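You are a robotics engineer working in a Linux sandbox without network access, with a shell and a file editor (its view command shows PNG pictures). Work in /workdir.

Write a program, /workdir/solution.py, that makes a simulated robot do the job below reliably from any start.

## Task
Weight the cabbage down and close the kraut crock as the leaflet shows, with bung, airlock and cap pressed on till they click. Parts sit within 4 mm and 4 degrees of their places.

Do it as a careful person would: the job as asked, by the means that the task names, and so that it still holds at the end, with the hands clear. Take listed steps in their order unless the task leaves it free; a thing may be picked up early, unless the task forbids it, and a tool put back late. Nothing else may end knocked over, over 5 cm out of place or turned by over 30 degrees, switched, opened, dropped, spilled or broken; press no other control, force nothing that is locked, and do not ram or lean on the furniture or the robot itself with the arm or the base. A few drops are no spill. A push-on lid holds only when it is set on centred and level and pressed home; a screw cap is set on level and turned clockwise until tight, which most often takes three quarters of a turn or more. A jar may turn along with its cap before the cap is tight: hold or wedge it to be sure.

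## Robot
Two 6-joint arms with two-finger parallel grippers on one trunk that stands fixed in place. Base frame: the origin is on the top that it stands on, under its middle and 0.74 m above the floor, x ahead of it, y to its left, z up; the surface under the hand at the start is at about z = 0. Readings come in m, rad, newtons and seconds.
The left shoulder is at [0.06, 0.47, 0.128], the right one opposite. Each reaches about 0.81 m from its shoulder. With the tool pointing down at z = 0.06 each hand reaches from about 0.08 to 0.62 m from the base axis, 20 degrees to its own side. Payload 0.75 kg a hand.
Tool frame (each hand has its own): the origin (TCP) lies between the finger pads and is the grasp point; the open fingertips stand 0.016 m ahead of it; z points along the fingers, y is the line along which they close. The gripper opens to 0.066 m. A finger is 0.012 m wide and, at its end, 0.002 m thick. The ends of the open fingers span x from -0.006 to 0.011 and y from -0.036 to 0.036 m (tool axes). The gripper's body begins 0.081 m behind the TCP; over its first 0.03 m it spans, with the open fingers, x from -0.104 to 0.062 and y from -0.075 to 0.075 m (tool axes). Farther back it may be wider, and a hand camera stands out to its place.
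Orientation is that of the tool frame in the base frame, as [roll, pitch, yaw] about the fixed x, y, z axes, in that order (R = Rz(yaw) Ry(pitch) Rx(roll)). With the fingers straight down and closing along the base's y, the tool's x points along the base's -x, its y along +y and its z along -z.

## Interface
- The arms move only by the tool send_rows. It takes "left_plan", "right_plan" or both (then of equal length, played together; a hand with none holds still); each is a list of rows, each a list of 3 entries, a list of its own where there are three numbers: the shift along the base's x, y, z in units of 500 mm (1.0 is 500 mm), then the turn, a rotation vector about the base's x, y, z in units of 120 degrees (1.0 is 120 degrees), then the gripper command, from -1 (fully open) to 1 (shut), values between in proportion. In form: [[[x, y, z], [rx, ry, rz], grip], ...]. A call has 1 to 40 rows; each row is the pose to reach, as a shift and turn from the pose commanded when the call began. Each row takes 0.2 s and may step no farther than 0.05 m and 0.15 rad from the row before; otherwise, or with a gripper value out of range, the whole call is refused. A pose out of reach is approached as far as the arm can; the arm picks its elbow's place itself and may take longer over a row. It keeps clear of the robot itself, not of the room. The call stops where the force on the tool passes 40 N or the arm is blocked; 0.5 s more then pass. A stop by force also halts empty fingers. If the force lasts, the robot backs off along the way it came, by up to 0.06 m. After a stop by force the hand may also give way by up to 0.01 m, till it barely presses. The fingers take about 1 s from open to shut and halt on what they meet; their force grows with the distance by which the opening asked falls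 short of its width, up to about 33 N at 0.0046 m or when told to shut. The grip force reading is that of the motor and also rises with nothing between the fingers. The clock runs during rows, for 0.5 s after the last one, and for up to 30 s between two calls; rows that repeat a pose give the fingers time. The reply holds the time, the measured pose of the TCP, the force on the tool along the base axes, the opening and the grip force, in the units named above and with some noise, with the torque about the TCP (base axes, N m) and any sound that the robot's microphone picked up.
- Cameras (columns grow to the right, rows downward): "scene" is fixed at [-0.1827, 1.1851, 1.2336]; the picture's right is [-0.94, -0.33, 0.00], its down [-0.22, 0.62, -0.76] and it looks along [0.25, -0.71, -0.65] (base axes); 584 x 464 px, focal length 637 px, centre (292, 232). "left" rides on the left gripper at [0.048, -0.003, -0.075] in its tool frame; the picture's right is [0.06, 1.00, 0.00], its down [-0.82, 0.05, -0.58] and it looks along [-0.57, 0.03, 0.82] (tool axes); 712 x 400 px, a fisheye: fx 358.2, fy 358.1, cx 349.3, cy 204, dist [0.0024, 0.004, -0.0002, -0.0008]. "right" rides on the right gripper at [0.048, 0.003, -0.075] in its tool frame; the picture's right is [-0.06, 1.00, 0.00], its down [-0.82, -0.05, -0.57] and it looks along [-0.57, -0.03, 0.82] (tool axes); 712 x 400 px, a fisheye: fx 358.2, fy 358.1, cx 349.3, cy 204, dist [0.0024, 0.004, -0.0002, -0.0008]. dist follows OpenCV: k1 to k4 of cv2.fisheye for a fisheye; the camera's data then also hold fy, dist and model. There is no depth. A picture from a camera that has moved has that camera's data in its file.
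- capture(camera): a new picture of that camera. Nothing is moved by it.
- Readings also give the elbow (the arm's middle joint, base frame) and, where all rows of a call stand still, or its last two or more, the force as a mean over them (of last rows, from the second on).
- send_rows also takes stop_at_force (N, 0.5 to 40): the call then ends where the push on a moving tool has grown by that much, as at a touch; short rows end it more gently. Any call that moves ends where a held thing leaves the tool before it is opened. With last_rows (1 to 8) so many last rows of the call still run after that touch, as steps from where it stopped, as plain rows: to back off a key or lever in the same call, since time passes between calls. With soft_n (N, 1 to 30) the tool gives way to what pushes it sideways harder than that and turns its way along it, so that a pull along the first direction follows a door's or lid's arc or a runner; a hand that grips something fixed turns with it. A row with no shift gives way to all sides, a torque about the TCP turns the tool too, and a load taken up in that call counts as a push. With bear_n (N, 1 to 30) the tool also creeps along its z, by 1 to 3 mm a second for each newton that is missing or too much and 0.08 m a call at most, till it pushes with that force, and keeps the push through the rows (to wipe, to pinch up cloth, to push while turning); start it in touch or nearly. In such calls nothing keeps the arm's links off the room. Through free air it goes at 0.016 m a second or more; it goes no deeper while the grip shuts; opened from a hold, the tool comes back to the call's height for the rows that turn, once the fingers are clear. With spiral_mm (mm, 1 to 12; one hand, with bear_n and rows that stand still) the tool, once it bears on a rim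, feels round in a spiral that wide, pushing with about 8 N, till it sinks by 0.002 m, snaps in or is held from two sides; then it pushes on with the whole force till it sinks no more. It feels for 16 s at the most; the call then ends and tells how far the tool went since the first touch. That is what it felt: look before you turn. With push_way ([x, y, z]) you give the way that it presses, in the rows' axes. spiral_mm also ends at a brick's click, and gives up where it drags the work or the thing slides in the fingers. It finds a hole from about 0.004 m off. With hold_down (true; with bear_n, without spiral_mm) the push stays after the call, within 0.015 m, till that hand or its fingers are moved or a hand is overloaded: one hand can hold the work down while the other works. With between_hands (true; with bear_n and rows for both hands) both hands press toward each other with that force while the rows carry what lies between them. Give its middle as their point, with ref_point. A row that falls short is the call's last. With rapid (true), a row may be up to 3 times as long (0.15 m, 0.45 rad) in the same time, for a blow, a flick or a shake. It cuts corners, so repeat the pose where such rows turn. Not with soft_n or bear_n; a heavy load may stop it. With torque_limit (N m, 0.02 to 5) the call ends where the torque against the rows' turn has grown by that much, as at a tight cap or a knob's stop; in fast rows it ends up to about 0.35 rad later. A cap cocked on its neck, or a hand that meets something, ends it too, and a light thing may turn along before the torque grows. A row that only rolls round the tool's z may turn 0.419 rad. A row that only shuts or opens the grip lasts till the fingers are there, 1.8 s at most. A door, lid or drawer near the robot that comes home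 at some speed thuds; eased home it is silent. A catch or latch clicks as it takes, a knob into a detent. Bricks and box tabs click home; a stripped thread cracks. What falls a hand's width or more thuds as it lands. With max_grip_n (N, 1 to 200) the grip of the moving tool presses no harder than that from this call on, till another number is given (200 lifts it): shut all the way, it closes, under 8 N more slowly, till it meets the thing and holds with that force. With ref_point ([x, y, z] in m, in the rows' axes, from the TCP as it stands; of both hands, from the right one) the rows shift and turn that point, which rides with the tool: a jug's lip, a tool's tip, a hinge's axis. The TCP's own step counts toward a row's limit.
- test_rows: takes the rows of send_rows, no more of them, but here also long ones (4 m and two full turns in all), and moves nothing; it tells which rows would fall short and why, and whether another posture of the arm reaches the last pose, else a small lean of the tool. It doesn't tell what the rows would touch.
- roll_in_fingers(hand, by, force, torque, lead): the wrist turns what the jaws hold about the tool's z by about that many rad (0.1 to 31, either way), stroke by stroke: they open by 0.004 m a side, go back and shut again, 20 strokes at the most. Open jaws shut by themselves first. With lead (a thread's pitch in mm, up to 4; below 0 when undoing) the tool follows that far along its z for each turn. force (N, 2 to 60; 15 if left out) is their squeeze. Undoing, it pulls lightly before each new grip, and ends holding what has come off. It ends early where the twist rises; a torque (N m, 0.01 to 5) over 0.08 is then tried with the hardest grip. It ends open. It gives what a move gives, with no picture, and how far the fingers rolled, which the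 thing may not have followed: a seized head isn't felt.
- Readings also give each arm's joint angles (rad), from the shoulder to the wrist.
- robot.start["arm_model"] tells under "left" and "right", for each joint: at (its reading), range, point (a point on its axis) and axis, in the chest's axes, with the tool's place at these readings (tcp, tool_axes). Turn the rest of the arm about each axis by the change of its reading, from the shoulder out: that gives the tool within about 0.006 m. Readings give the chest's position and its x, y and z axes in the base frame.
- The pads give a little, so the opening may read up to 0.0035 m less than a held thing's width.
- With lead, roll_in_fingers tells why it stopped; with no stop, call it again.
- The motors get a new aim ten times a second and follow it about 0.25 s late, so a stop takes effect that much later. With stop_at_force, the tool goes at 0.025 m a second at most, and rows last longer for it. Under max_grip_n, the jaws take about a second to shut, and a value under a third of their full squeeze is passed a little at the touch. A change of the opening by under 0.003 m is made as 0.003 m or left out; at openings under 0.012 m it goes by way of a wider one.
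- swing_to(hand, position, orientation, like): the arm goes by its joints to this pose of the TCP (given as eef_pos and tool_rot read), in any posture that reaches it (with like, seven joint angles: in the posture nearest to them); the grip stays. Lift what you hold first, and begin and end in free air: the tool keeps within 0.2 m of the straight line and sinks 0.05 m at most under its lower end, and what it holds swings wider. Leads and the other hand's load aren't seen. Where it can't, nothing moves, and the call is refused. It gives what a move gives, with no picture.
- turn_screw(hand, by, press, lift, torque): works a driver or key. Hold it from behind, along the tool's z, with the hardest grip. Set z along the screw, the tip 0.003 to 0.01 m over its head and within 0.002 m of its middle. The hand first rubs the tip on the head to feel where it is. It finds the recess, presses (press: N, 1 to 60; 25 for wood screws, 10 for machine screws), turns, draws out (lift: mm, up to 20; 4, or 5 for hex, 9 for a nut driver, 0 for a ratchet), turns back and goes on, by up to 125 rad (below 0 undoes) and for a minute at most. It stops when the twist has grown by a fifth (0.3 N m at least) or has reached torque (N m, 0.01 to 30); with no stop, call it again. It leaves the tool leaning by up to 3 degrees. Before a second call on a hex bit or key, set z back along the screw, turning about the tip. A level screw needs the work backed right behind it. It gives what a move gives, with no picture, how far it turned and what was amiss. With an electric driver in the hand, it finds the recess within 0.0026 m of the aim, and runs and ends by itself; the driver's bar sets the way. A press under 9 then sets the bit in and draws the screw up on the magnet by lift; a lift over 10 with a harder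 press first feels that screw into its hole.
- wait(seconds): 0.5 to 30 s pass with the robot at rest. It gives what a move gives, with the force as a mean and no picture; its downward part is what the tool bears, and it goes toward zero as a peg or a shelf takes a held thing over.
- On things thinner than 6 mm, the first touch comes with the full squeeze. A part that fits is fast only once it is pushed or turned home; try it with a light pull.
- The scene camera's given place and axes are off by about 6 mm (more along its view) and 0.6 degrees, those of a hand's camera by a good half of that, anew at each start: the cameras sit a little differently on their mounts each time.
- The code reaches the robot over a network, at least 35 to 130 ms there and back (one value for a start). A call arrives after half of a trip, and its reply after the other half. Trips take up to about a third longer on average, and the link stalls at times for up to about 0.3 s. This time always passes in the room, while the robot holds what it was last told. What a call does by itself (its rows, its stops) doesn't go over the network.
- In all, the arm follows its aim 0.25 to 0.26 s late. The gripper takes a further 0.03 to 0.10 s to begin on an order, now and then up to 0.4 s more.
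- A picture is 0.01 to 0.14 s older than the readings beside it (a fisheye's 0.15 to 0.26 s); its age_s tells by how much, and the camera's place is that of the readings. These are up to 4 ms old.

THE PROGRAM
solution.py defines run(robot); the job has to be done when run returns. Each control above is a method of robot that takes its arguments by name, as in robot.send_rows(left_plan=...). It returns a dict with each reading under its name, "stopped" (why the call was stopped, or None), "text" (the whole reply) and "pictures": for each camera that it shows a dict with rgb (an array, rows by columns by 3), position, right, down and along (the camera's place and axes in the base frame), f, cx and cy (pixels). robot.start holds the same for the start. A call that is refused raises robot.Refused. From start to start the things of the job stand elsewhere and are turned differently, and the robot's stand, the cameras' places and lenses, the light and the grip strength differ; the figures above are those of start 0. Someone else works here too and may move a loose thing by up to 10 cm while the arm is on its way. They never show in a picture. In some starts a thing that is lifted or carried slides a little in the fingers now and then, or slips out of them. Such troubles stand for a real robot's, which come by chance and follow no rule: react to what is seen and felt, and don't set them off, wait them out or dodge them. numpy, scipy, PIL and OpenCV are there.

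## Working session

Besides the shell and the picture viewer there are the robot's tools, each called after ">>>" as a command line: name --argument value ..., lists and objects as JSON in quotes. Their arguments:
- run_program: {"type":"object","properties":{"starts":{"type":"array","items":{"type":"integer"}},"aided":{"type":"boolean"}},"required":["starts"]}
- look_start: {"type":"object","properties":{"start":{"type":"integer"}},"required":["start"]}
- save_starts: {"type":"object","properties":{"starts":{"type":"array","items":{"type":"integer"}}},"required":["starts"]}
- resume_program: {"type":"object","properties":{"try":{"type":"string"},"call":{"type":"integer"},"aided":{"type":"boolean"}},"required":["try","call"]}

Start 0 reads:
time: 0.0
left_eef_pos: [0.3481, 0.0584, 0.2484]
left_tool_rot: [3.128, -0.01, 3.138]
left_contact_force: [-1.1, 1.8, -1.2]
left_torque: [-0.05, -0.02, -0.01]
left_width: 0.0661
left_grasp_force: 0.0
left_joint angles: [0.96, 0.658, 0.0, 0.506, 0.002, 1.997, 0.956]
left_elbow: [0.192, 0.281, 0.3291]
right_eef_pos: [0.3959, -0.471, 0.2432]
right_tool_rot: [-3.14, -0.014, -3.14]
right_contact_force: [-0.6, -0.3, -0.7]
right_torque: [-0.04, 0.01, 0.01]
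right_width: 0.0661
right_grasp_force: 0.0
right_joint angles: [-0.002, -0.068, 0.0, 1.599, -0.002, 1.625, -0.003]
right_elbow: [0.099, -0.47, 0.431]
chest position: [0.0001, 0.0001, 0.1281]
chest axes: [[1.0, 0.0, 0.0], [0.0, 1.0, 0.0], [0.0, 0.0, 1.0]]
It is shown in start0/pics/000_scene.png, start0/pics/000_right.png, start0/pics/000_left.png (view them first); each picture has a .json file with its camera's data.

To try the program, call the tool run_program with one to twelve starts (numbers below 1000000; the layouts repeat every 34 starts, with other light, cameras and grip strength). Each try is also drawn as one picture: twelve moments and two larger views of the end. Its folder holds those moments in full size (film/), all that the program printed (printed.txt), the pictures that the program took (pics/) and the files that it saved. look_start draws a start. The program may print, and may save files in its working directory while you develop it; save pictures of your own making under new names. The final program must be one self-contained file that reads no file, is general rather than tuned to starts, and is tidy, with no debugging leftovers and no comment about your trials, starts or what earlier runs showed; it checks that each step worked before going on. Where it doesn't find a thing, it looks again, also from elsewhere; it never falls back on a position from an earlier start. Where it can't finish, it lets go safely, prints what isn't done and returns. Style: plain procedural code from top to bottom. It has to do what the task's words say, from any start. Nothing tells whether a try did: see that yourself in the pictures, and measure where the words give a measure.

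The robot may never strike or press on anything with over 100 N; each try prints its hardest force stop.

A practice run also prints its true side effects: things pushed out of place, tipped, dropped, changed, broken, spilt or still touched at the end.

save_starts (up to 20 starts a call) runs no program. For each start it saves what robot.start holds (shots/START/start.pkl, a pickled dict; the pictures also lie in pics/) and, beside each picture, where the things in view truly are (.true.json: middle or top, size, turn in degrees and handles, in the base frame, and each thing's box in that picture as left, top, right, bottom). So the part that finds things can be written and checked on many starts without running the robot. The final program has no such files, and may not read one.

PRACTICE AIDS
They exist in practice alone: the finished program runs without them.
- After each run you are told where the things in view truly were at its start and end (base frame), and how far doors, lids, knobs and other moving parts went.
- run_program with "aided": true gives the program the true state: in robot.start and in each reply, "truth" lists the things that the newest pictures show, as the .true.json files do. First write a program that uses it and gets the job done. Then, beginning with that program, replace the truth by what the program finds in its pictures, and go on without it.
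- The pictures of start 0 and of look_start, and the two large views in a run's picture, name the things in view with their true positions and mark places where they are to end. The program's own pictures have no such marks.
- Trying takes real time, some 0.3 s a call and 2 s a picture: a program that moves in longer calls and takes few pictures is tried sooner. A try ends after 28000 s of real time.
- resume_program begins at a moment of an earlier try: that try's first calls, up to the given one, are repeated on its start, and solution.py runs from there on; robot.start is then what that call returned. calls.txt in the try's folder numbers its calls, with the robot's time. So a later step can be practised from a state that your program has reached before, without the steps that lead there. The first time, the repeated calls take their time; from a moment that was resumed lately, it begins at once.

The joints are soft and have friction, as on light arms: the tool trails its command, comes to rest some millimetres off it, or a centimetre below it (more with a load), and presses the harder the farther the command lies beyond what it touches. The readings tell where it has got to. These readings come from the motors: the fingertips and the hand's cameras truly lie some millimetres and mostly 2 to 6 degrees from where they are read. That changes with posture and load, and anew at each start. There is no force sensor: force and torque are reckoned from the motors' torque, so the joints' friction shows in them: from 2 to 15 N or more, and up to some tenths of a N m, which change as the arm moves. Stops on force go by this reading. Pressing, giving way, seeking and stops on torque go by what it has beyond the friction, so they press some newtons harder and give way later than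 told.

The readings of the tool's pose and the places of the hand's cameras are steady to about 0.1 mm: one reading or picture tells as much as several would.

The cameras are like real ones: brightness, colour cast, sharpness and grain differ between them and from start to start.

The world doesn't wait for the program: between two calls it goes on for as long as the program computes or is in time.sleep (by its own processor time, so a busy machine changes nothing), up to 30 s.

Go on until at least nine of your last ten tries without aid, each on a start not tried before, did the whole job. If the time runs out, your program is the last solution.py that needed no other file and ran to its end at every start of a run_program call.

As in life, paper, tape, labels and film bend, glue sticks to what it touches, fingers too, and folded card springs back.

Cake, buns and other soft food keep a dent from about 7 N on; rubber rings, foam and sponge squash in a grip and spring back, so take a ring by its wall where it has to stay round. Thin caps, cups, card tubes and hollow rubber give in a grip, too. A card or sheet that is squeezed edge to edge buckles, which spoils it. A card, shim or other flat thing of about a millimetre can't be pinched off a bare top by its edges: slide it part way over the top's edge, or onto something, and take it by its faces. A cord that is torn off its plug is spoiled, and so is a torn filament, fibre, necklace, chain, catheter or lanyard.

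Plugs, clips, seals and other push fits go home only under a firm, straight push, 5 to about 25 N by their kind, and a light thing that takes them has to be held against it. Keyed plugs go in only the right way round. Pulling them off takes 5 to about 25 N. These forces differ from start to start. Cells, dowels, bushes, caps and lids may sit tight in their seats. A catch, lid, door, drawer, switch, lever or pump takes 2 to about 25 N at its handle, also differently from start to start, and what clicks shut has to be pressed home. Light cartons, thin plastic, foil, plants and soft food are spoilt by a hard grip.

```bash
cd /workdir; ls -laR . | head -50; cat start0/pics/*.json; nproc; python3 -c "import cv2,scipy,numpy;print(cv2.__version__,scipy.__version__,numpy.__version__)"; pip list 2>/dev/null
```

```text
.:
total 16
drwxr-xr-x  4 agent agent 4096 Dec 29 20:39 .
drwxr-xr-x 22 root  root  4096 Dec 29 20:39 ..
drwxr-xr-x  2 agent agent 4096 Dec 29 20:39 pics
drwxr-xr-x  3 agent agent 4096 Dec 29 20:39 start0

./pics:
total 8
drwxr-xr-x 2 agent agent 4096 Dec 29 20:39 .
drwxr-xr-x 4 agent agent 4096 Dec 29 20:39 ..

./start0:
total 12
drwxr-xr-x 3 agent agent 4096 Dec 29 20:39 .
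drwxr-xr-x 4 agent agent 4096 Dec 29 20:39 ..
drwxr-xr-x 2 agent agent 4096 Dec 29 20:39 pics

./start0/pics:
total 1136
drwxr-xr-x 2 agent agent   4096 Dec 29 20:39 .
drwxr-xr-x 3 agent agent   4096 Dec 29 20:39 ..
-rw-r--r-- 1 agent agent    273 Jan  1  1970 000_left.json
-rw-r--r-- 1 agent agent 342229 Jan  1  1970 000_left.png
-rw-r--r-- 1 agent agent    277 Jan  1  1970 000_right.json
-rw-r--r-- 1 agent agent 324937 Jan  1  1970 000_right.png
-rw-r--r-- 1 agent agent    200 Jan  1  1970 000_scene.json
-rw-r--r-- 1 agent agent 468932 Jan  1  1970 000_scene.png
{"position": [0.3002, 0.0543, 0.3237], "right": [-0.0557, 0.9983, 0.0146], "down": [0.823, 0.0376, 0.5668], "along": [0.5652, 0.0436, -0.8238], "f": 358.2, "cx": 349.3, "cy": 204.0, "fy": 358.1, "dist": [0.0024, 0.004, -0.0002, -0.0008], "model": "fisheye", "age_s": 0.249}{"position": [0.3486, -0.4678, 0.3174], "right": [0.0594, 0.9983, -0.0025], "down": [0.8252, -0.0477, 0.5628], "along": [0.5616, -0.0354, -0.8266], "f": 358.2, "cx": 349.3, "cy": 204.0, "fy": 358.1, "dist": [0.0024, 0.004, -0.0002, -0.0008], "model": "fisheye", "age_s": 0.218}{"position": [-0.1827, 1.1851, 1.2336], "right": [-0.9434, -0.3316, 0.0], "down": [-0.2164, 0.6157, -0.7577], "along": [0.2512, -0.7148, -0.6526], "f": 637.4, "cx": 292.0, "cy": 232.0, "age_s": 0.094}2
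4.12.0 1.16.1 2.3.5
```

View /workdir/start0/pics/000_scene.png

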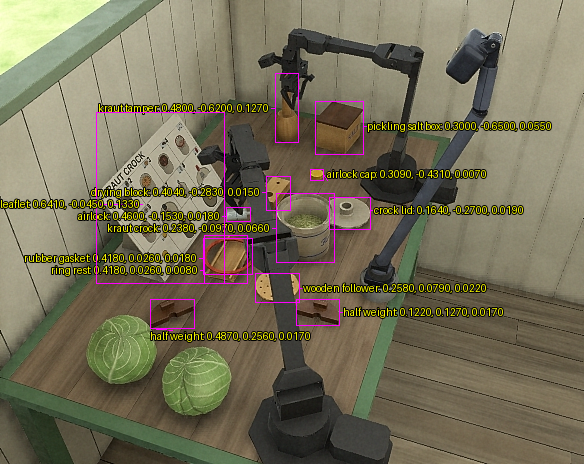

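View /workdir/start0/pics/000_left.png

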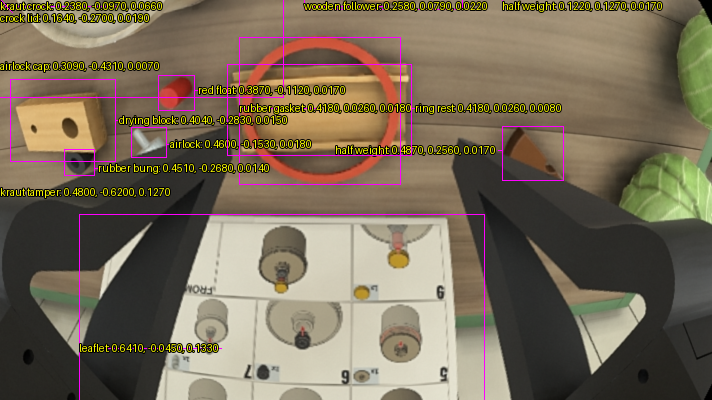

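View /workdir/start0/pics/000_right.png

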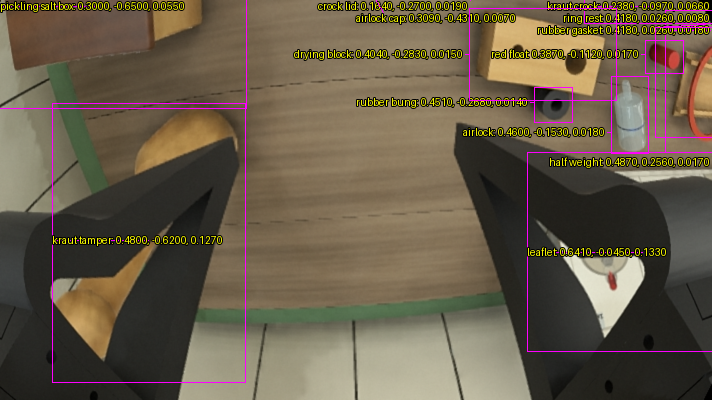

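>>> save_starts --starts '[0,1,2,3,4,5,6,7,8,9,10,11,12,13,14,15,16,17,18,19]'

```text
shots/0: start.pkl, pics/000_scene.true.json, pics/000_right.true.json, pics/000_left.true.json
shots/1: start.pkl, pics/000_scene.true.json, pics/000_right.true.json, pics/000_left.true.json
shots/2: start.pkl, pics/000_scene.true.json, pics/000_right.true.json, pics/000_left.true.json
shots/3: start.pkl, pics/000_scene.true.json, pics/000_right.true.json, pics/000_left.true.json
shots/4: start.pkl, pics/000_scene.true.json, pics/000_right.true.json, pics/000_left.true.json
shots/5: start.pkl, pics/000_scene.true.json, pics/000_right.true.json, pics/000_left.true.json
shots/6: start.pkl, pics/000_scene.true.json, pics/000_right.true.json, pics/000_left.true.json
shots/7: start.pkl, pics/000_scene.true.json, pics/000_right.true.json, pics/000_left.true.json
shots/8: start.pkl, pics/000_scene.true.json, pics/000_right.true.json, pics/000_left.true.json
shots/9: start.pkl, pics/000_scene.true.json, pics/000_right.true.json, pics/000_left.true.json
shots/10: start.pkl, pics/000_scene.true.json, pics/000_right.true.json, pics/000_left.true.json
shots/11: start.pkl, pics/000_scene.true.json, pics/000_right.true.json, pics/000_left.true.json
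shots/12: start.pkl, pics/000_scene.true.json, pics/000_right.true.json, pics/000_left.true.json
shots/13: start.pkl, pics/000_scene.true.json, pics/000_right.true.json, pics/000_left.true.json
shots/14: start.pkl, pics/000_scene.true.json, pics/000_right.true.json, pics/000_left.true.json
shots/15: start.pkl, pics/000_scene.true.json, pics/000_right.true.json, pics/000_left.true.json
shots/16: start.pkl, pics/000_scene.true.json, pics/000_right.true.json, pics/000_left.true.json
shots/17: start.pkl, pics/000_scene.true.json, pics/000_right.true.json, pics/000_left.true.json
shots/18: start.pkl, pics/000_scene.true.json, pics/000_right.true.json, pics/000_left.true.json
shots/19: start.pkl, pics/000_scene.true.json, pics/000_right.true.json, pics/000_left.true.json
```

```bash
cd /workdir; ls -R shots/0; cat shots/0/pics/000_scene.true.json; echo; cat shots/0/pics/000_left.true.json; python3 -c "
import pickle
d=pickle.load(open('shots/0/start.pkl','rb'))
for k,v in d.items():
    if k=='pictures':
        for c,p in v.items(): print(c,{a:(b if a!='rgb' else b.shape) for a,b in p.items()})
    else: print(k,repr(v))
"
```

```text
shots/0:
pics
start.pkl

shots/0/pics:
000_left.json
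000_left.png
000_left.true.json
000_right.json
000_right.png
000_right.true.json
000_scene.json
000_scene.png
000_scene.true.json
{"time_s": 0.0, "things": [{"name": "kraut crock", "centre": [0.238, -0.097, 0.066], "size": [0.156, 0.156, 0.132], "yaw": -91.0, "tilt": 0, "foot_top_z": [0.0, 0.132], "box": [276, 193, 334, 262]}, {"name": "wooden follower", "centre": [0.258, 0.079, 0.022], "size": [0.118, 0.118, 0.043], "yaw": -88.0, "tilt": 0, "foot_top_z": [0.0, 0.043], "box": [255, 273, 299, 302]}, {"name": "half weight", "centre": [0.122, 0.127, 0.017], "size": [0.116, 0.056, 0.033], "yaw": 180.0, "tilt": 0, "foot_top_z": [0.0, 0.033], "box": [296, 299, 339, 325]}, {"name": "half weight", "centre": [0.487, 0.256, 0.017], "size": [0.116, 0.056, 0.033], "yaw": -129.0, "tilt": 0, "foot_top_z": [0.0, 0.033], "box": [150, 299, 194, 328]}, {"name": "rubber gasket", "centre": [0.418, 0.026, 0.018], "size": [0.145, 0.145, 0.004], "yaw": -88.0, "tilt": 0, "foot_top_z": [0.016, 0.02], "box": [203, 238, 252, 274]}, {"name": "crock lid", "centre": [0.164, -0.27, 0.019], "size": [0.144, 0.144, 0.037], "yaw": 1.0, "tilt": 0, "foot_top_z": [0.0, 0.037], "box": [329, 197, 370, 229]}, {"name": "red float", "centre": [0.387, -0.112, 0.017], "size": [0.022, 0.022, 0.033], "yaw": -74.0, "tilt": 0, "foot_top_z": [0.0, 0.033]}, {"name": "rubber bung", "centre": [0.451, -0.268, 0.014], "size": [0.032, 0.03, 0.028], "yaw": 2.0, "tilt": 0, "foot_top_z": [0.0, 0.028]}, {"name": "airlock", "centre": [0.46, -0.153, 0.018], "size": [0.035, 0.035, 0.082], "yaw": -154.0, "tilt": 90, "foot_top_z": [0.0, 0.035], "box": [226, 207, 250, 221]}, {"name": "airlock cap", "centre": [0.309, -0.431, 0.007], "size": [0.043, 0.043, 0.013], "yaw": 140.0, "tilt": 0, "foot_top_z": [0.0, 0.013], "box": [310, 169, 323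, 180]}, {"name": "kraut tamper", "centre": [0.48, -0.62, 0.127], "size": [0.08, 0.08, 0.253], "yaw": -90.0, "tilt": 0, "foot_top_z": [0.0, 0.253], "box": [275, 73, 298, 142]}, {"name": "ring rest", "centre": [0.418, 0.026, 0.008], "size": [0.161, 0.087, 0.016], "yaw": -88.0, "tilt": 0, "foot_top_z": [0.0, 0.016], "box": [204, 235, 247, 283]}, {"name": "pickling salt box", "centre": [0.3, -0.65, 0.055], "size": [0.138, 0.118, 0.11], "yaw": -98.0, "tilt": 0, "foot_top_z": [0.0, 0.11], "box": [315, 101, 363, 154]}, {"name": "drying block", "centre": [0.404, -0.283, 0.015], "size": [0.12, 0.06, 0.03], "yaw": -95.0, "tilt": 0, "foot_top_z": [0.0, 0.03], "box": [266, 176, 290, 210]}, {"name": "leaflet", "centre": [0.641, -0.045, 0.133], "size": [0.42, 0.193, 0.265], "yaw": -90.0, "tilt": 0, "foot_top_z": [0.0, 0.265], "box": [96, 112, 224, 283]}]}
{"time_s": 0.0, "things": [{"name": "kraut crock", "centre": [0.238, -0.097, 0.066], "size": [0.156, 0.156, 0.132], "yaw": -91.0, "tilt": 0, "foot_top_z": [0.0, 0.132], "box": [-51, -202, 283, 97]}, {"name": "wooden follower", "centre": [0.258, 0.079, 0.022], "size": [0.118, 0.118, 0.043], "yaw": -88.0, "tilt": 0, "foot_top_z": [0.0, 0.043], "box": [304, -127, 462, 9]}, {"name": "half weight", "centre": [0.122, 0.127, 0.017], "size": [0.116, 0.056, 0.033], "yaw": 180.0, "tilt": 0, "foot_top_z": [0.0, 0.033], "box": [403, -203, 498, -130]}, {"name": "half weight", "centre": [0.487, 0.256, 0.017], "size": [0.116, 0.056, 0.033], "yaw": -129.0, "tilt": 0, "foot_top_z": [0.0, 0.033], "box": [502, 126, 563, 180]}, {"name": "rubber gasket", "centre": [0.418, 0.026, 0.018], "size": [0.145, 0.145, 0.004], "yaw": -88.0, "tilt": 0, "foot_top_z": [0.016, 0.02], "box": [239, 37, 400, 184]}, {"name": "crock lid", "centre": [0.164, -0.27, 0.019],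 "size": [0.144, 0.144, 0.037], "yaw": 1.0, "tilt": 0, "foot_top_z": [0.0, 0.037], "box": [-25, -106, 49, -1]}, {"name": "red float", "centre": [0.387, -0.112, 0.017], "size": [0.022, 0.022, 0.033], "yaw": -74.0, "tilt": 0, "foot_top_z": [0.0, 0.033], "box": [158, 75, 194, 110]}, {"name": "rubber bung", "centre": [0.451, -0.268, 0.014], "size": [0.032, 0.03, 0.028], "yaw": 2.0, "tilt": 0, "foot_top_z": [0.0, 0.028], "box": [64, 149, 94, 175]}, {"name": "airlock", "centre": [0.46, -0.153, 0.018], "size": [0.035, 0.035, 0.082], "yaw": -154.0, "tilt": 90, "foot_top_z": [0.0, 0.035], "box": [131, 127, 166, 157]}, {"name": "airlock cap", "centre": [0.309, -0.431, 0.007], "size": [0.043, 0.043, 0.013], "yaw": 140.0, "tilt": 0, "foot_top_z": [0.0, 0.013], "box": [-37, 44, -2, 92]}, {"name": "kraut tamper", "centre": [0.48, -0.62, 0.127], "size": [0.08, 0.08, 0.253], "yaw": -90.0, "tilt": 0, "foot_top_z": [0.0, 0.253], "box": [-60, 158, -20, 231]}, {"name": "ring rest", "centre": [0.418, 0.026, 0.008], "size": [0.161, 0.087, 0.016], "yaw": -88.0, "tilt": 0, "foot_top_z": [0.0, 0.016], "box": [227, 64, 411, 155]}, {"name": "pickling salt box", "centre": [0.3, -0.65, 0.055], "size": [0.138, 0.118, 0.11], "yaw": -98.0, "tilt": 0, "foot_top_z": [0.0, 0.11]}, {"name": "drying block", "centre": [0.404, -0.283, 0.015], "size": [0.12, 0.06, 0.03], "yaw": -95.0, "tilt": 0, "foot_top_z": [0.0, 0.03], "box": [10, 79, 115, 161]}, {"name": "leaflet", "centre": [0.641, -0.045, 0.133], "size": [0.42, 0.193, 0.265], "yaw": -90.0, "tilt": 0, "foot_top_z": [0.0, 0.265], "box": [79, 214, 484, 486]}]}stopped None
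text 'time: 0.0\nleft_eef_pos: [0.3481, 0.0584, 0.2484]\nleft_tool_rot: [3.128, -0.01, 3.138]\nleft_contact_force: [-1.1, 1.8, -1.2]\nleft_torque: [-0.05, -0.02, -0.01]\nleft_width: 0.0661\nleft_grasp_force: 0.0\nleft_joint angles: [0.96, 0.658, 0.0, 0.506, 0.002, 1.997, 0.956]\nleft_elbow: [0.192, 0.281, 0.3291]\nright_eef_pos: [0.3959, -0.471, 0.2432]\nright_tool_rot: [-3.14, -0.014, -3.14]\nright_contact_force: [-0.6, -0.3, -0.7]\nright_torque: [-0.04, 0.01, 0.01]\nright_width: 0.0661\nright_grasp_force: 0.0\nright_joint angles: [-0.002, -0.068, 0.0, 1.599, -0.002, 1.625, -0.003]\nright_elbow: [0.099, -0.47, 0.431]\nchest position: [0.0001, 0.0001, 0.1281]\nchest axes: [[1.0, 0.0, 0.0], [0.0, 1.0, 0.0], [0.0, 0.0, 1.0]]'
time 0.0
left_eef_pos [0.3481, 0.0584, 0.2484]
left_tool_rot [3.128, -0.01, 3.138]
left_contact_force [-1.1, 1.8, -1.2]
left_torque [-0.05, -0.02, -0.01]
left_width 0.0661
left_grasp_force 0.0
left_joint angles [0.96, 0.658, 0.0, 0.506, 0.002, 1.997, 0.956]
left_elbow [0.192, 0.281, 0.3291]
right_eef_pos [0.3959, -0.471, 0.2432]
right_tool_rot [-3.14, -0.014, -3.14]
right_contact_force [-0.6, -0.3, -0.7]
right_torque [-0.04, 0.01, 0.01]
right_width 0.0661
right_grasp_force 0.0
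right_joint angles [-0.002, -0.068, 0.0, 1.599, -0.002, 1.625, -0.003]
right_elbow [0.099, -0.47, 0.431]
chest position [0.0001, 0.0001, 0.1281]
chest axes [[1.0, 0.0, 0.0], [0.0, 1.0, 0.0], [0.0, 0.0, 1.0]]
scene {'position': array([-0.1827,  1.1851,  1.2336]), 'right': array([-0.9434, -0.3316,  0.    ]), 'down': array([-0.2164,  0.6157, -0.7577]), 'along': array([ 0.2512, -0.7148, -0.6526]), 'f': 637.4, 'cx': 292.0, 'cy': 232.0, 'age_s': 0.094, 'rgb': (464, 584, 3)}
right {'position': array([ 0.3486, -0.4678,  0.3174]), 'right': array([ 0.0594,  0.9983, -0.0025]), 'down': array([ 0.8252, -0.0477,  0.5628]), 'along': array([ 0.5616, -0.0354, -0.8266]), 'f': 358.2, 'cx': 349.3, 'cy': 204.0, 'fy': 358.1, 'dist': array([ 0.0024,  0.004 , -0.0002, -0.0008]), 'model': 'fisheye', 'age_s': 0.218, 'rgb': (400, 712, 3)}
left {'position': array([0.3002, 0.0543, 0.3237]), 'right': array([-0.0557,  0.9983,  0.0146]), 'down': array([0.823 , 0.0376, 0.5668]), 'along': array([ 0.5652,  0.0436, -0.8238]), 'f': 358.2, 'cx': 349.3, 'cy': 204.0, 'fy': 358.1, 'dist': array([ 0.0024,  0.004 , -0.0002, -0.0008]), 'model': 'fisheye', 'age_s': 0.249, 'rgb': (400, 712, 3)}
arm_model {'left': {'at': [0.95976, 0.65747, 0.0, 0.5058, 0.00105, 1.99613, 0.95592], 'range': [[-3.05433, 3.05433], [-1.81514, 1.22173], [0.0, 0.0], [0.03491, 3.10669], [-3.05433, 3.05433], [-1.8326, 2.19911], [-3.05433, 3.05433]], 'point': [[0.06, 0.47, -0.048], [0.06, 0.47, 0.0], [0.06, 0.47, 0.0], [0.1922, 0.2812, 0.2011], [0.2976, 0.1308, 0.2803], [0.3503, 0.0556, 0.32], [0.3491, 0.0571, 0.2153]], 'axis': [[0.0, 0.0, -1.0], [0.819, 0.5738, 0.0], [0.0, 0.0, 0.0], [0.819, 0.5738, 0.0], [-0.5268, 0.752, -0.3963], [0.8193, 0.5734, -0.001], [0.0111, -0.0141, 0.9998]], 'slides': [False, False, False, False, False, False, False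], 'tcp': [0.3481, 0.0585, 0.1203], 'tool_axes': [[-0.9999, 0.0034, 0.0103], [0.0036, 0.9999, 0.014], [-0.0103, 0.0141, -0.9998]]}, 'right': {'at': [-0.00227, -0.06737, 0.0, 1.59942, -0.00122, 1.62508, -0.00401], 'range': [[-3.05433, 3.05433], [-1.81514, 1.22173], [0.0, 0.0], [0.03491, 3.10669], [-3.05433, 3.05433], [-1.8326, 2.19911], [-3.05433, 3.05433]], 'point': [[0.06, -0.47, -0.048], [0.06, -0.47, 0.0], [0.06, -0.47, 0.0], [0.0992, -0.4701, 0.3034], [0.2991, -0.4705, 0.3111], [0.399, -0.4708, 0.315], [0.3974, -0.4709, 0.2103]], 'axis': [[0.0, 0.0, 1.0], [0.0023, 1.0, 0.0], [0.0, 0.0, 0.0], [0.0023, 1.0, 0.0], [0.9992, -0.0023, 0.0387], [0.0023, 1.0, -0.0012], [-0.0156, -0.0012, -0.9999]], 'slides': [False, False, False, False, False, False, False], 'tcp': [0.396, -0.471, 0.1153], 'tool_axes': [[-0.9999, -0.0009, 0.0148], [-0.0009, 1.0, -0.0012], [-0.0148, -0.0012, -0.9999]]}}
```

>>> save_starts --starts '[20,21,22,23,24,25,26,27,28,29,30,31,32,33]'

```text
shots/20: start.pkl, pics/000_scene.true.json, pics/000_right.true.json, pics/000_left.true.json
shots/21: start.pkl, pics/000_scene.true.json, pics/000_right.true.json, pics/000_left.true.json
shots/22: start.pkl, pics/000_scene.true.json, pics/000_right.true.json, pics/000_left.true.json
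shots/23: start.pkl, pics/000_scene.true.json, pics/000_right.true.json, pics/000_left.true.json
shots/24: start.pkl, pics/000_scene.true.json, pics/000_right.true.json, pics/000_left.true.json
shots/25: start.pkl, pics/000_scene.true.json, pics/000_right.true.json, pics/000_left.true.json
shots/26: start.pkl, pics/000_scene.true.json, pics/000_right.true.json, pics/000_left.true.json
shots/27: start.pkl, pics/000_scene.true.json, pics/000_right.true.json, pics/000_left.true.json
shots/28: start.pkl, pics/000_scene.true.json, pics/000_right.true.json, pics/000_left.true.json
shots/29: start.pkl, pics/000_scene.true.json, pics/000_right.true.json, pics/000_left.true.json
shots/30: start.pkl, pics/000_scene.true.json, pics/000_right.true.json, pics/000_left.true.json
shots/31: start.pkl, pics/000_scene.true.json, pics/000_right.true.json, pics/000_left.true.json
shots/32: start.pkl, pics/000_scene.true.json, pics/000_right.true.json, pics/000_left.true.json
shots/33: start.pkl, pics/000_scene.true.json, pics/000_right.true.json, pics/000_left.true.json
```

```bash
cd /workdir; mkdir -p tools view; cat > tools/sheet.py <<'E'
import pickle,cv2,numpy as np,sys
def load(s): return pickle.load(open(f'/workdir/shots/{s}/start.pkl','rb'))
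for k,ss in enumerate([range(0,12),range(12,24),range(24,34)]):
    ims=[]
    for s in ss:
        im=load(s)['pictures']['scene']['rgb'][:,:,::-1].copy()
        cv2.putText(im,str(s),(10,30),0,1,(0,0,255),2); ims.append(im)
    while len(ims)<12: ims.append(ims[0]*0)
    cv2.imwrite(f'/workdir/view/scene{k}.jpg',np.vstack([np.hstack(ims[i:i+4]) for i in (0,4,8)]),[1,92])
E
python3 tools/sheet.py
python3 - <<'E'
import json,pickle
for s in range(34):
    d=pickle.load(open(f'/workdir/shots/{s}/start.pkl','rb'))
    T={}
    for c in ('scene','left','right'):
        for t in json.load(open(f'/workdir/shots/{s}/pics/000_{c}.true.json'))['things']:
            T[(t['name'],tuple(t['centre']))]=t
    print(s,d['left_eef_pos'],d['right_eef_pos'],d['pictures']['scene']['position'],d['chest position'])
    if s<6:
      for k,t in sorted(T.items()): print('    ',t['name'],t['centre'],t['size'],t['yaw'],t['tilt'])
E
```

```text
0 [0.3481, 0.0584, 0.2484] [0.3959, -0.471, 0.2432] [-0.1827  1.1851  1.2336] [0.0001, 0.0001, 0.1281]
     airlock [0.46, -0.153, 0.018] [0.035, 0.035, 0.082] -154.0 90
     airlock cap [0.309, -0.431, 0.007] [0.043, 0.043, 0.013] 140.0 0
     crock lid [0.164, -0.27, 0.019] [0.144, 0.144, 0.037] 1.0 0
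     drying block [0.404, -0.283, 0.015] [0.12, 0.06, 0.03] -95.0 0
     half weight [0.122, 0.127, 0.017] [0.116, 0.056, 0.033] 180.0 0
     half weight [0.487, 0.256, 0.017] [0.116, 0.056, 0.033] -129.0 0
     kraut crock [0.238, -0.097, 0.066] [0.156, 0.156, 0.132] -91.0 0
     kraut tamper [0.48, -0.62, 0.127] [0.08, 0.08, 0.253] -90.0 0
     leaflet [0.641, -0.045, 0.133] [0.42, 0.193, 0.265] -90.0 0
     pickling salt box [0.3, -0.65, 0.055] [0.138, 0.118, 0.11] -98.0 0
     red float [0.387, -0.112, 0.017] [0.022, 0.022, 0.033] -74.0 0
     ring rest [0.418, 0.026, 0.008] [0.161, 0.087, 0.016] -88.0 0
     rubber bung [0.451, -0.268, 0.014] [0.032, 0.03, 0.028] 2.0 0
     rubber gasket [0.418, 0.026, 0.018] [0.145, 0.145, 0.004] -88.0 0
     wooden follower [0.258, 0.079, 0.022] [0.118, 0.118, 0.043] -88.0 0
1 [0.3466, 0.0639, 0.2486] [0.3009, -0.4703, 0.3252] [ 0.0815 -0.7286  0.8413] [-0.0001, 0.0, 0.128]
     airlock [0.361, -0.418, 0.018] [0.035, 0.035, 0.082] -109.0 90
     airlock cap [0.378, -0.273, 0.007] [0.043, 0.043, 0.013] 90.0 0
     crock lid [0.243, -0.212, 0.019] [0.144, 0.144, 0.037] -88.0 0
     drying block [0.405, -0.165, 0.015] [0.12, 0.06, 0.03] -90.0 0
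     half weight [0.197, 0.338, 0.017] [0.116, 0.056, 0.033] -14.0 0
     half weight [0.539, 0.336, 0.017] [0.116, 0.056, 0.033] -77.0 0
     kraut crock [0.232, -0.001, 0.066] [0.156, 0.156, 0.132] -88.0 0
     kraut tamper [0.48, -0.52, 0.127] [0.08, 0.08, 0.253] -90.0 0
     leaflet [0.636, 0.007, 0.133] [0.42, 0.193, 0.265] -88.0 0
     pickling salt box [0.3, -0.55, 0.055] [0.138, 0.118, 0.11] -98.0 0
     red float [0.203, -0.415, 0.017] [0.022, 0.022, 0.033] -146.0 0
     ring rest [0.426, 0.109, 0.008] [0.161, 0.087, 0.016] -103.0 0
     rubber bung [0.252, -0.327, 0.014] [0.032, 0.03, 0.028] -138.0 0
     rubber gasket [0.426, 0.109, 0.018] [0.145, 0.145, 0.004] -103.0 0
     wooden follower [0.215, 0.169, 0.022] [0.118, 0.118, 0.043] -76.0 0
2 [0.3361, 0.1076, 0.2487] [0.3662, -0.2, 0.2494] [-0.2555  0.8264  1.0049] [-0.0, -0.0001, 0.128]
     airlock [0.301, -0.369, 0.018] [0.035, 0.035, 0.082] 159.0 90
     airlock cap [0.395, -0.385, 0.007] [0.043, 0.043, 0.013] 144.0 0
     crock lid [0.21, -0.201, 0.019] [0.144, 0.144, 0.037] 168.0 0
     drying block [0.405, -0.165, 0.015] [0.12, 0.06, 0.03] -90.0 0
     half weight [0.237, 0.324, 0.017] [0.116, 0.056, 0.033] -122.0 0
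     half weight [0.534, 0.372, 0.017] [0.116, 0.056, 0.033] -165.0 0
     kraut crock [0.28, 0.0, 0.066] [0.156, 0.156, 0.132] -90.0 0
     kraut tamper [0.48, -0.52, 0.127] [0.08, 0.08, 0.253] -90.0 0
     leaflet [0.629, -0.152, 0.133] [0.42, 0.193, 0.265] -86.0 0
     pickling salt box [0.3, -0.55, 0.055] [0.138, 0.118, 0.11] -98.0 0
     red float [0.468, -0.295, 0.017] [0.022, 0.022, 0.033] 133.0 0
     ring rest [0.444, 0.183, 0.008] [0.161, 0.087, 0.016] -120.0 0
     rubber bung [0.477, 0.027, 0.014] [0.032, 0.03, 0.028] -79.0 0
     rubber gasket [0.444, 0.183, 0.018] [0.145, 0.145, 0.004] -120.0 0
     wooden follower [0.231, 0.171, 0.022] [0.118, 0.118, 0.043] 5.0 0
3 [0.3265, 0.133, 0.249] [0.2682, -0.1053, 0.2496] [-0.0382 -0.6259  0.7036] [0.0, 0.0001, 0.1279]
     airlock [0.078, -0.14, 0.018] [0.035, 0.035, 0.082] -167.0 90
     airlock cap [0.473, -0.268, 0.007] [0.043, 0.043, 0.013] 19.0 0
     crock lid [0.205, -0.188, 0.019] [0.144, 0.144, 0.037] -74.0 0
     drying block [0.405, -0.165, 0.015] [0.12, 0.06, 0.03] -90.0 0
     half weight [0.298, 0.355, 0.017] [0.116, 0.056, 0.033] -144.0 0
     half weight [0.458, 0.339, 0.017] [0.116, 0.056, 0.033] 114.0 0
     kraut crock [0.28, 0.0, 0.066] [0.156, 0.156, 0.132] -90.0 0
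     leaflet [0.634, 0.029, 0.133] [0.42, 0.193, 0.265] -98.0 0
     red float [0.338, -0.343, 0.017] [0.022, 0.022, 0.033] -80.0 0
     ring rest [0.411, 0.175, 0.008] [0.161, 0.087, 0.016] -87.0 0
     rubber bung [0.389, -0.302, 0.014] [0.032, 0.03, 0.028] 37.0 0
     rubber gasket [0.411, 0.175, 0.018] [0.145, 0.145, 0.004] -87.0 0
     wooden follower [0.174, 0.177, 0.022] [0.118, 0.118, 0.043] 79.0 0
4 [0.3396, 0.0933, 0.2499] [0.2633, -0.1175, 0.251] [-0.2035  0.7425  1.0933] [-0.0001, 0.0, 0.128]
     airlock [0.463, -0.205, 0.018] [0.035, 0.035, 0.082] 83.0 90
     airlock cap [0.291, -0.282, 0.007] [0.043, 0.043, 0.013] -2.0 0
     crock lid [0.161, -0.308, 0.019] [0.144, 0.144, 0.037] 176.0 0
     drying block [0.405, -0.165, 0.015] [0.12, 0.06, 0.03] -90.0 0
     half weight [0.305, 0.342, 0.017] [0.116, 0.056, 0.033] -127.0 0
     half weight [0.541, 0.329, 0.017] [0.116, 0.056, 0.033] -8.0 0
     kraut crock [0.214, -0.062, 0.066] [0.156, 0.156, 0.132] 170.0 0
     leaflet [0.627, -0.107, 0.133] [0.42, 0.193, 0.265] -90.0 0
     red float [0.489, -0.306, 0.017] [0.022, 0.022, 0.033] 132.0 0
     ring rest [0.436, 0.107, 0.008] [0.161, 0.087, 0.016] -85.0 0
     rubber bung [0.425, -0.019, 0.014] [0.032, 0.03, 0.028] -132.0 0
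     rubber gasket [0.436, 0.107, 0.018] [0.145, 0.145, 0.004] -85.0 0
     wooden follower [0.157, 0.129, 0.022] [0.118, 0.118, 0.043] -60.0 0
5 [0.3006, 0.4706, 0.3253] [0.3006, -0.4696, 0.3208] [-0.1684  0.6324  0.8214] [-0.0001, 0.0001, 0.1279]
     airlock [0.258, -0.478, 0.018] [0.035, 0.035, 0.082] -137.0 90
     airlock cap [0.419, -0.491, 0.007] [0.043, 0.043, 0.013] 176.0 0
     cabbage [0.3, 0.415, 0.068] [0.155, 0.147, 0.137] -70.0 0
     cabbage [0.5, 0.395, 0.068] [0.155, 0.147, 0.137] 50.0 0
     crock lid [0.225, -0.333, 0.019] [0.144, 0.144, 0.037] -80.0 0
     drying block [0.405, -0.315, 0.015] [0.12, 0.06, 0.03] -90.0 0
     half weight [0.155, 0.235, 0.017] [0.116, 0.056, 0.033] -83.0 0
     half weight [0.417, 0.183, 0.017] [0.116, 0.056, 0.033] -101.0 0
     kraut crock [0.232, -0.144, 0.066] [0.156, 0.156, 0.132] -92.0 0
     kraut tamper [0.48, -0.67, 0.127] [0.08, 0.08, 0.253] -90.0 0
     leaflet [0.617, -0.251, 0.133] [0.42, 0.193, 0.265] -93.0 0
     pickling salt box [0.3, -0.7, 0.055] [0.138, 0.118, 0.11] -98.0 0
     red float [0.292, -0.564, 0.017] [0.022, 0.022, 0.033] -147.0 0
     rubber bung [0.461, -0.35, 0.014] [0.032, 0.03, 0.028] 18.0 0
     rubber gasket [0.411, 0.013, 0.018] [0.145, 0.145, 0.004] -90.0 0
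     wooden follower [0.184, 0.052, 0.022] [0.118, 0.118, 0.043] -126.0 0
6 [0.3014, 0.1846, 0.2502] [0.3487, -0.057, 0.2484] [ 0.0318 -0.571   0.9211] [0.0001, -0.0001, 0.128]
7 [0.3392, 0.0962, 0.2492] [0.3708, -0.191, 0.2494] [-0.5232 -1.1385  1.1171] [0.0, -0.0001, 0.1279]
8 [0.3271, 0.1323, 0.2504] [0.3009, -0.4703, 0.3258] [-0.5704 -1.0858  1.1804] [0.0001, -0.0, 0.1279]
9 [0.2648, 0.1159, 0.2972] [0.3005, -0.4706, 0.3249] [-0.5409 -1.085   1.228 ] [-0.0001, 0.0, 0.1282]
10 [0.2984, 0.1896, 0.2513] [0.3004, -0.4699, 0.325] [-0.3769  0.7703  1.0079] [0.0, 0.0, 0.1281]
11 [0.3393, 0.0959, 0.2488] [0.248, -0.1465, 0.2505] [-0.3184 -0.7947  1.0628] [0.0003, 0.0002, 0.1281]
12 [0.3298, 0.1252, 0.2493] [0.2787, -0.0734, 0.2489] [-0.3921  0.541   0.6327] [0.0, -0.0, 0.128]
13 [0.3094, 0.1709, 0.2902] [0.3008, -0.47, 0.3252] [ 0.0764 -0.581   0.924 ] [-0.0001, 0.0001, 0.1281]
14 [0.2802, 0.0685, 0.2828] [0.3967, -0.4707, 0.2792] [-0.3215  0.3998  0.6512] [-0.0001, -0.0003, 0.1279]
15 [0.3227, 0.1415, 0.249] [0.3004, -0.4706, 0.3251] [-0.1721 -0.7024  1.2165] [0.0001, -0.0001, 0.128]
16 [0.3433, 0.0803, 0.2488] [0.3964, -0.4696, 0.2441] [-0.5012  0.6368  1.1043] [0.0001, 0.0001, 0.1279]
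17 [0.3291, 0.126, 0.249] [0.3009, -0.4705, 0.3254] [-0.12   -0.6503  1.263 ] [-0.0, 0.0001, 0.1281]
18 [0.3008, 0.4693, 0.325] [0.3005, -0.4697, 0.32] [-0.0466  0.5933  0.9046] [0.0, -0.0001, 0.128]
19 [0.317, 0.1552, 0.2494] [0.301, -0.4698, 0.3255] [-0.3711 -0.7815  1.0342] [0.0001, 0.0001, 0.1279]
20 [0.3009, 0.4699, 0.3249] [0.3004, -0.47, 0.3197] [ 0.0382 -0.8024  0.6453] [-0.0001, -0.0, 0.1279]
21 [0.3159, 0.1565, 0.2507] [0.3008, -0.4701, 0.3249] [-0.5876 -1.0688  1.2421] [0.0, 0.0001, 0.1279]
22 [0.334, 0.1136, 0.2488] [0.3957, -0.4694, 0.2434] [-0.2912 -0.8153  1.1359] [-0.0, -0.0, 0.1281]
23 [0.3046, 0.1787, 0.2872] [0.3009, -0.4692, 0.3252] [-0.5616 -1.1168  1.2599] [-0.0001, 0.0001, 0.1281]
24 [0.2779, 0.0761, 0.2833] [0.3005, -0.4694, 0.3249] [-0.5105 -1.0374  1.3156] [0.0001, 0.0, 0.1279]
25 [0.3172, 0.1541, 0.2786] [0.3316, -0.1198, 0.2491] [0.0011 0.549  0.9198] [-0.0001, -0.0002, 0.1281]
26 [0.3005, 0.4708, 0.325] [0.3005, -0.4697, 0.3203] [-0.2393  0.5639  0.8152] [0.0, -0.0, 0.128]
27 [0.349, 0.055, 0.251] [0.396, -0.4707, 0.2545] [-0.0984 -0.949   0.9994] [0.0, -0.0001, 0.1279]
28 [0.3648, 0.295, 0.251] [0.2882, -0.0229, 0.2478] [-0.5156 -1.0313  1.0795] [0.0001, -0.0001, 0.1278]
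29 [0.3495, 0.0512, 0.2496] [0.2446, -0.1534, 0.2514] [-0.4983 -0.9299  1.3894] [0.0002, 0.0001, 0.128]
30 [0.2751, 0.0867, 0.2795] [0.449, -0.1736, 0.2485] [-0.0278 -0.4315  0.9278] [-0.0002, -0.0, 0.1279]
31 [0.3323, 0.1167, 0.2502] [0.3961, -0.4696, 0.2429] [-0.6585  0.9753  1.1344] [-0.0, -0.0001, 0.1281]
32 [0.3255, 0.1356, 0.2495] [0.244, -0.1546, 0.3806] [0.1747 0.7994 0.6313] [-0.0002, -0.0002, 0.128]
33 [0.3007, 0.4703, 0.3256] [0.3008, -0.4705, 0.3211] [-0.0259  0.7492  1.2936] [-0.0, -0.0001, 0.1279]
```

View /workdir/view/scene0.jpg

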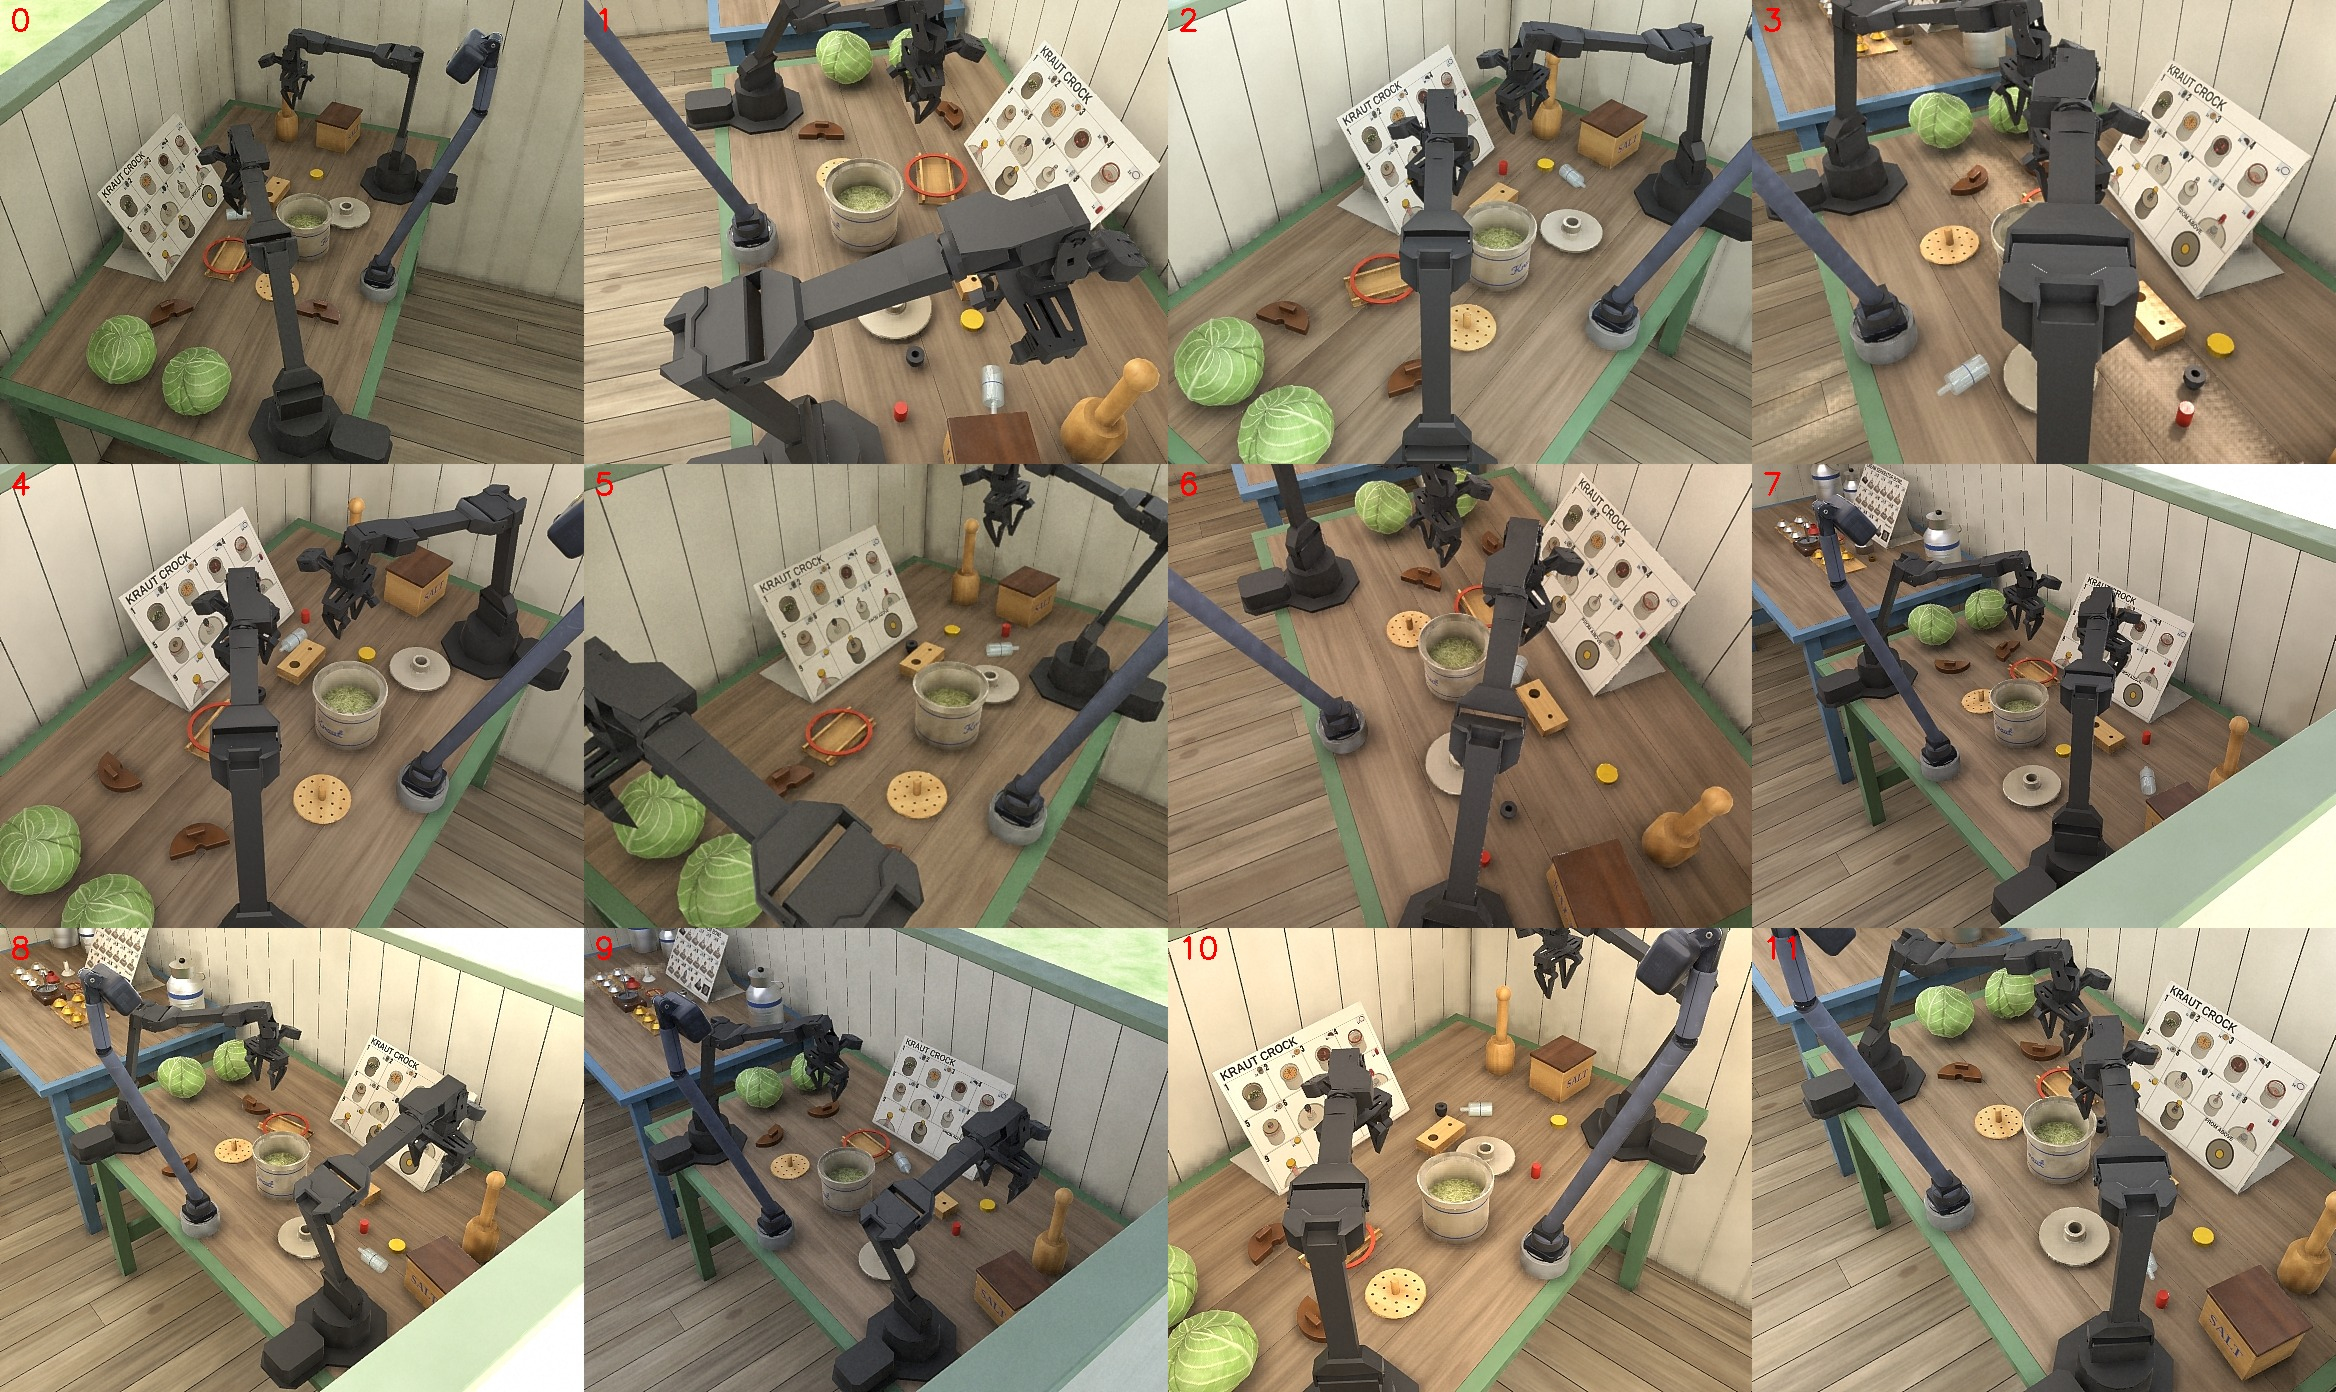

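>>> look_start --start 5

```text
time: 0.0
left_eef_pos: [0.3006, 0.4706, 0.3253]
left_tool_rot: [3.14, -0.011, 3.14]
left_contact_force: [-0.2, 0.0, -0.6]
left_torque: [-0.03, 0.04, 0.0]
left_width: 0.0661
left_grasp_force: 0.1
left_joint angles: [0.0, -0.333, 0.0, 1.587, -0.002, 1.901, -0.003]
left_elbow: [0.018, 0.4699, 0.4309]
right_eef_pos: [0.3006, -0.4696, 0.3208]
right_tool_rot: [-3.14, -0.012, 3.141]
right_contact_force: [-0.1, 0.4, 0.2]
right_torque: [-0.03, 0.03, -0.05]
right_width: 0.0661
right_grasp_force: 0.0
right_joint angles: [0.002, -0.339, 0.0, 1.606, -0.002, 1.887, 0.002]
right_elbow: [0.0171, -0.4699, 0.4312]
chest position: [-0.0001, 0.0001, 0.1279]
chest axes: [[1.0, 0.0, 0.0], [0.0, 1.0, 0.0], [0.0, 0.0, 1.0]]
pictures: runs/003_start5/pics/000_scene.png, runs/003_start5/pics/000_right.png, runs/003_start5/pics/000_left.png
```

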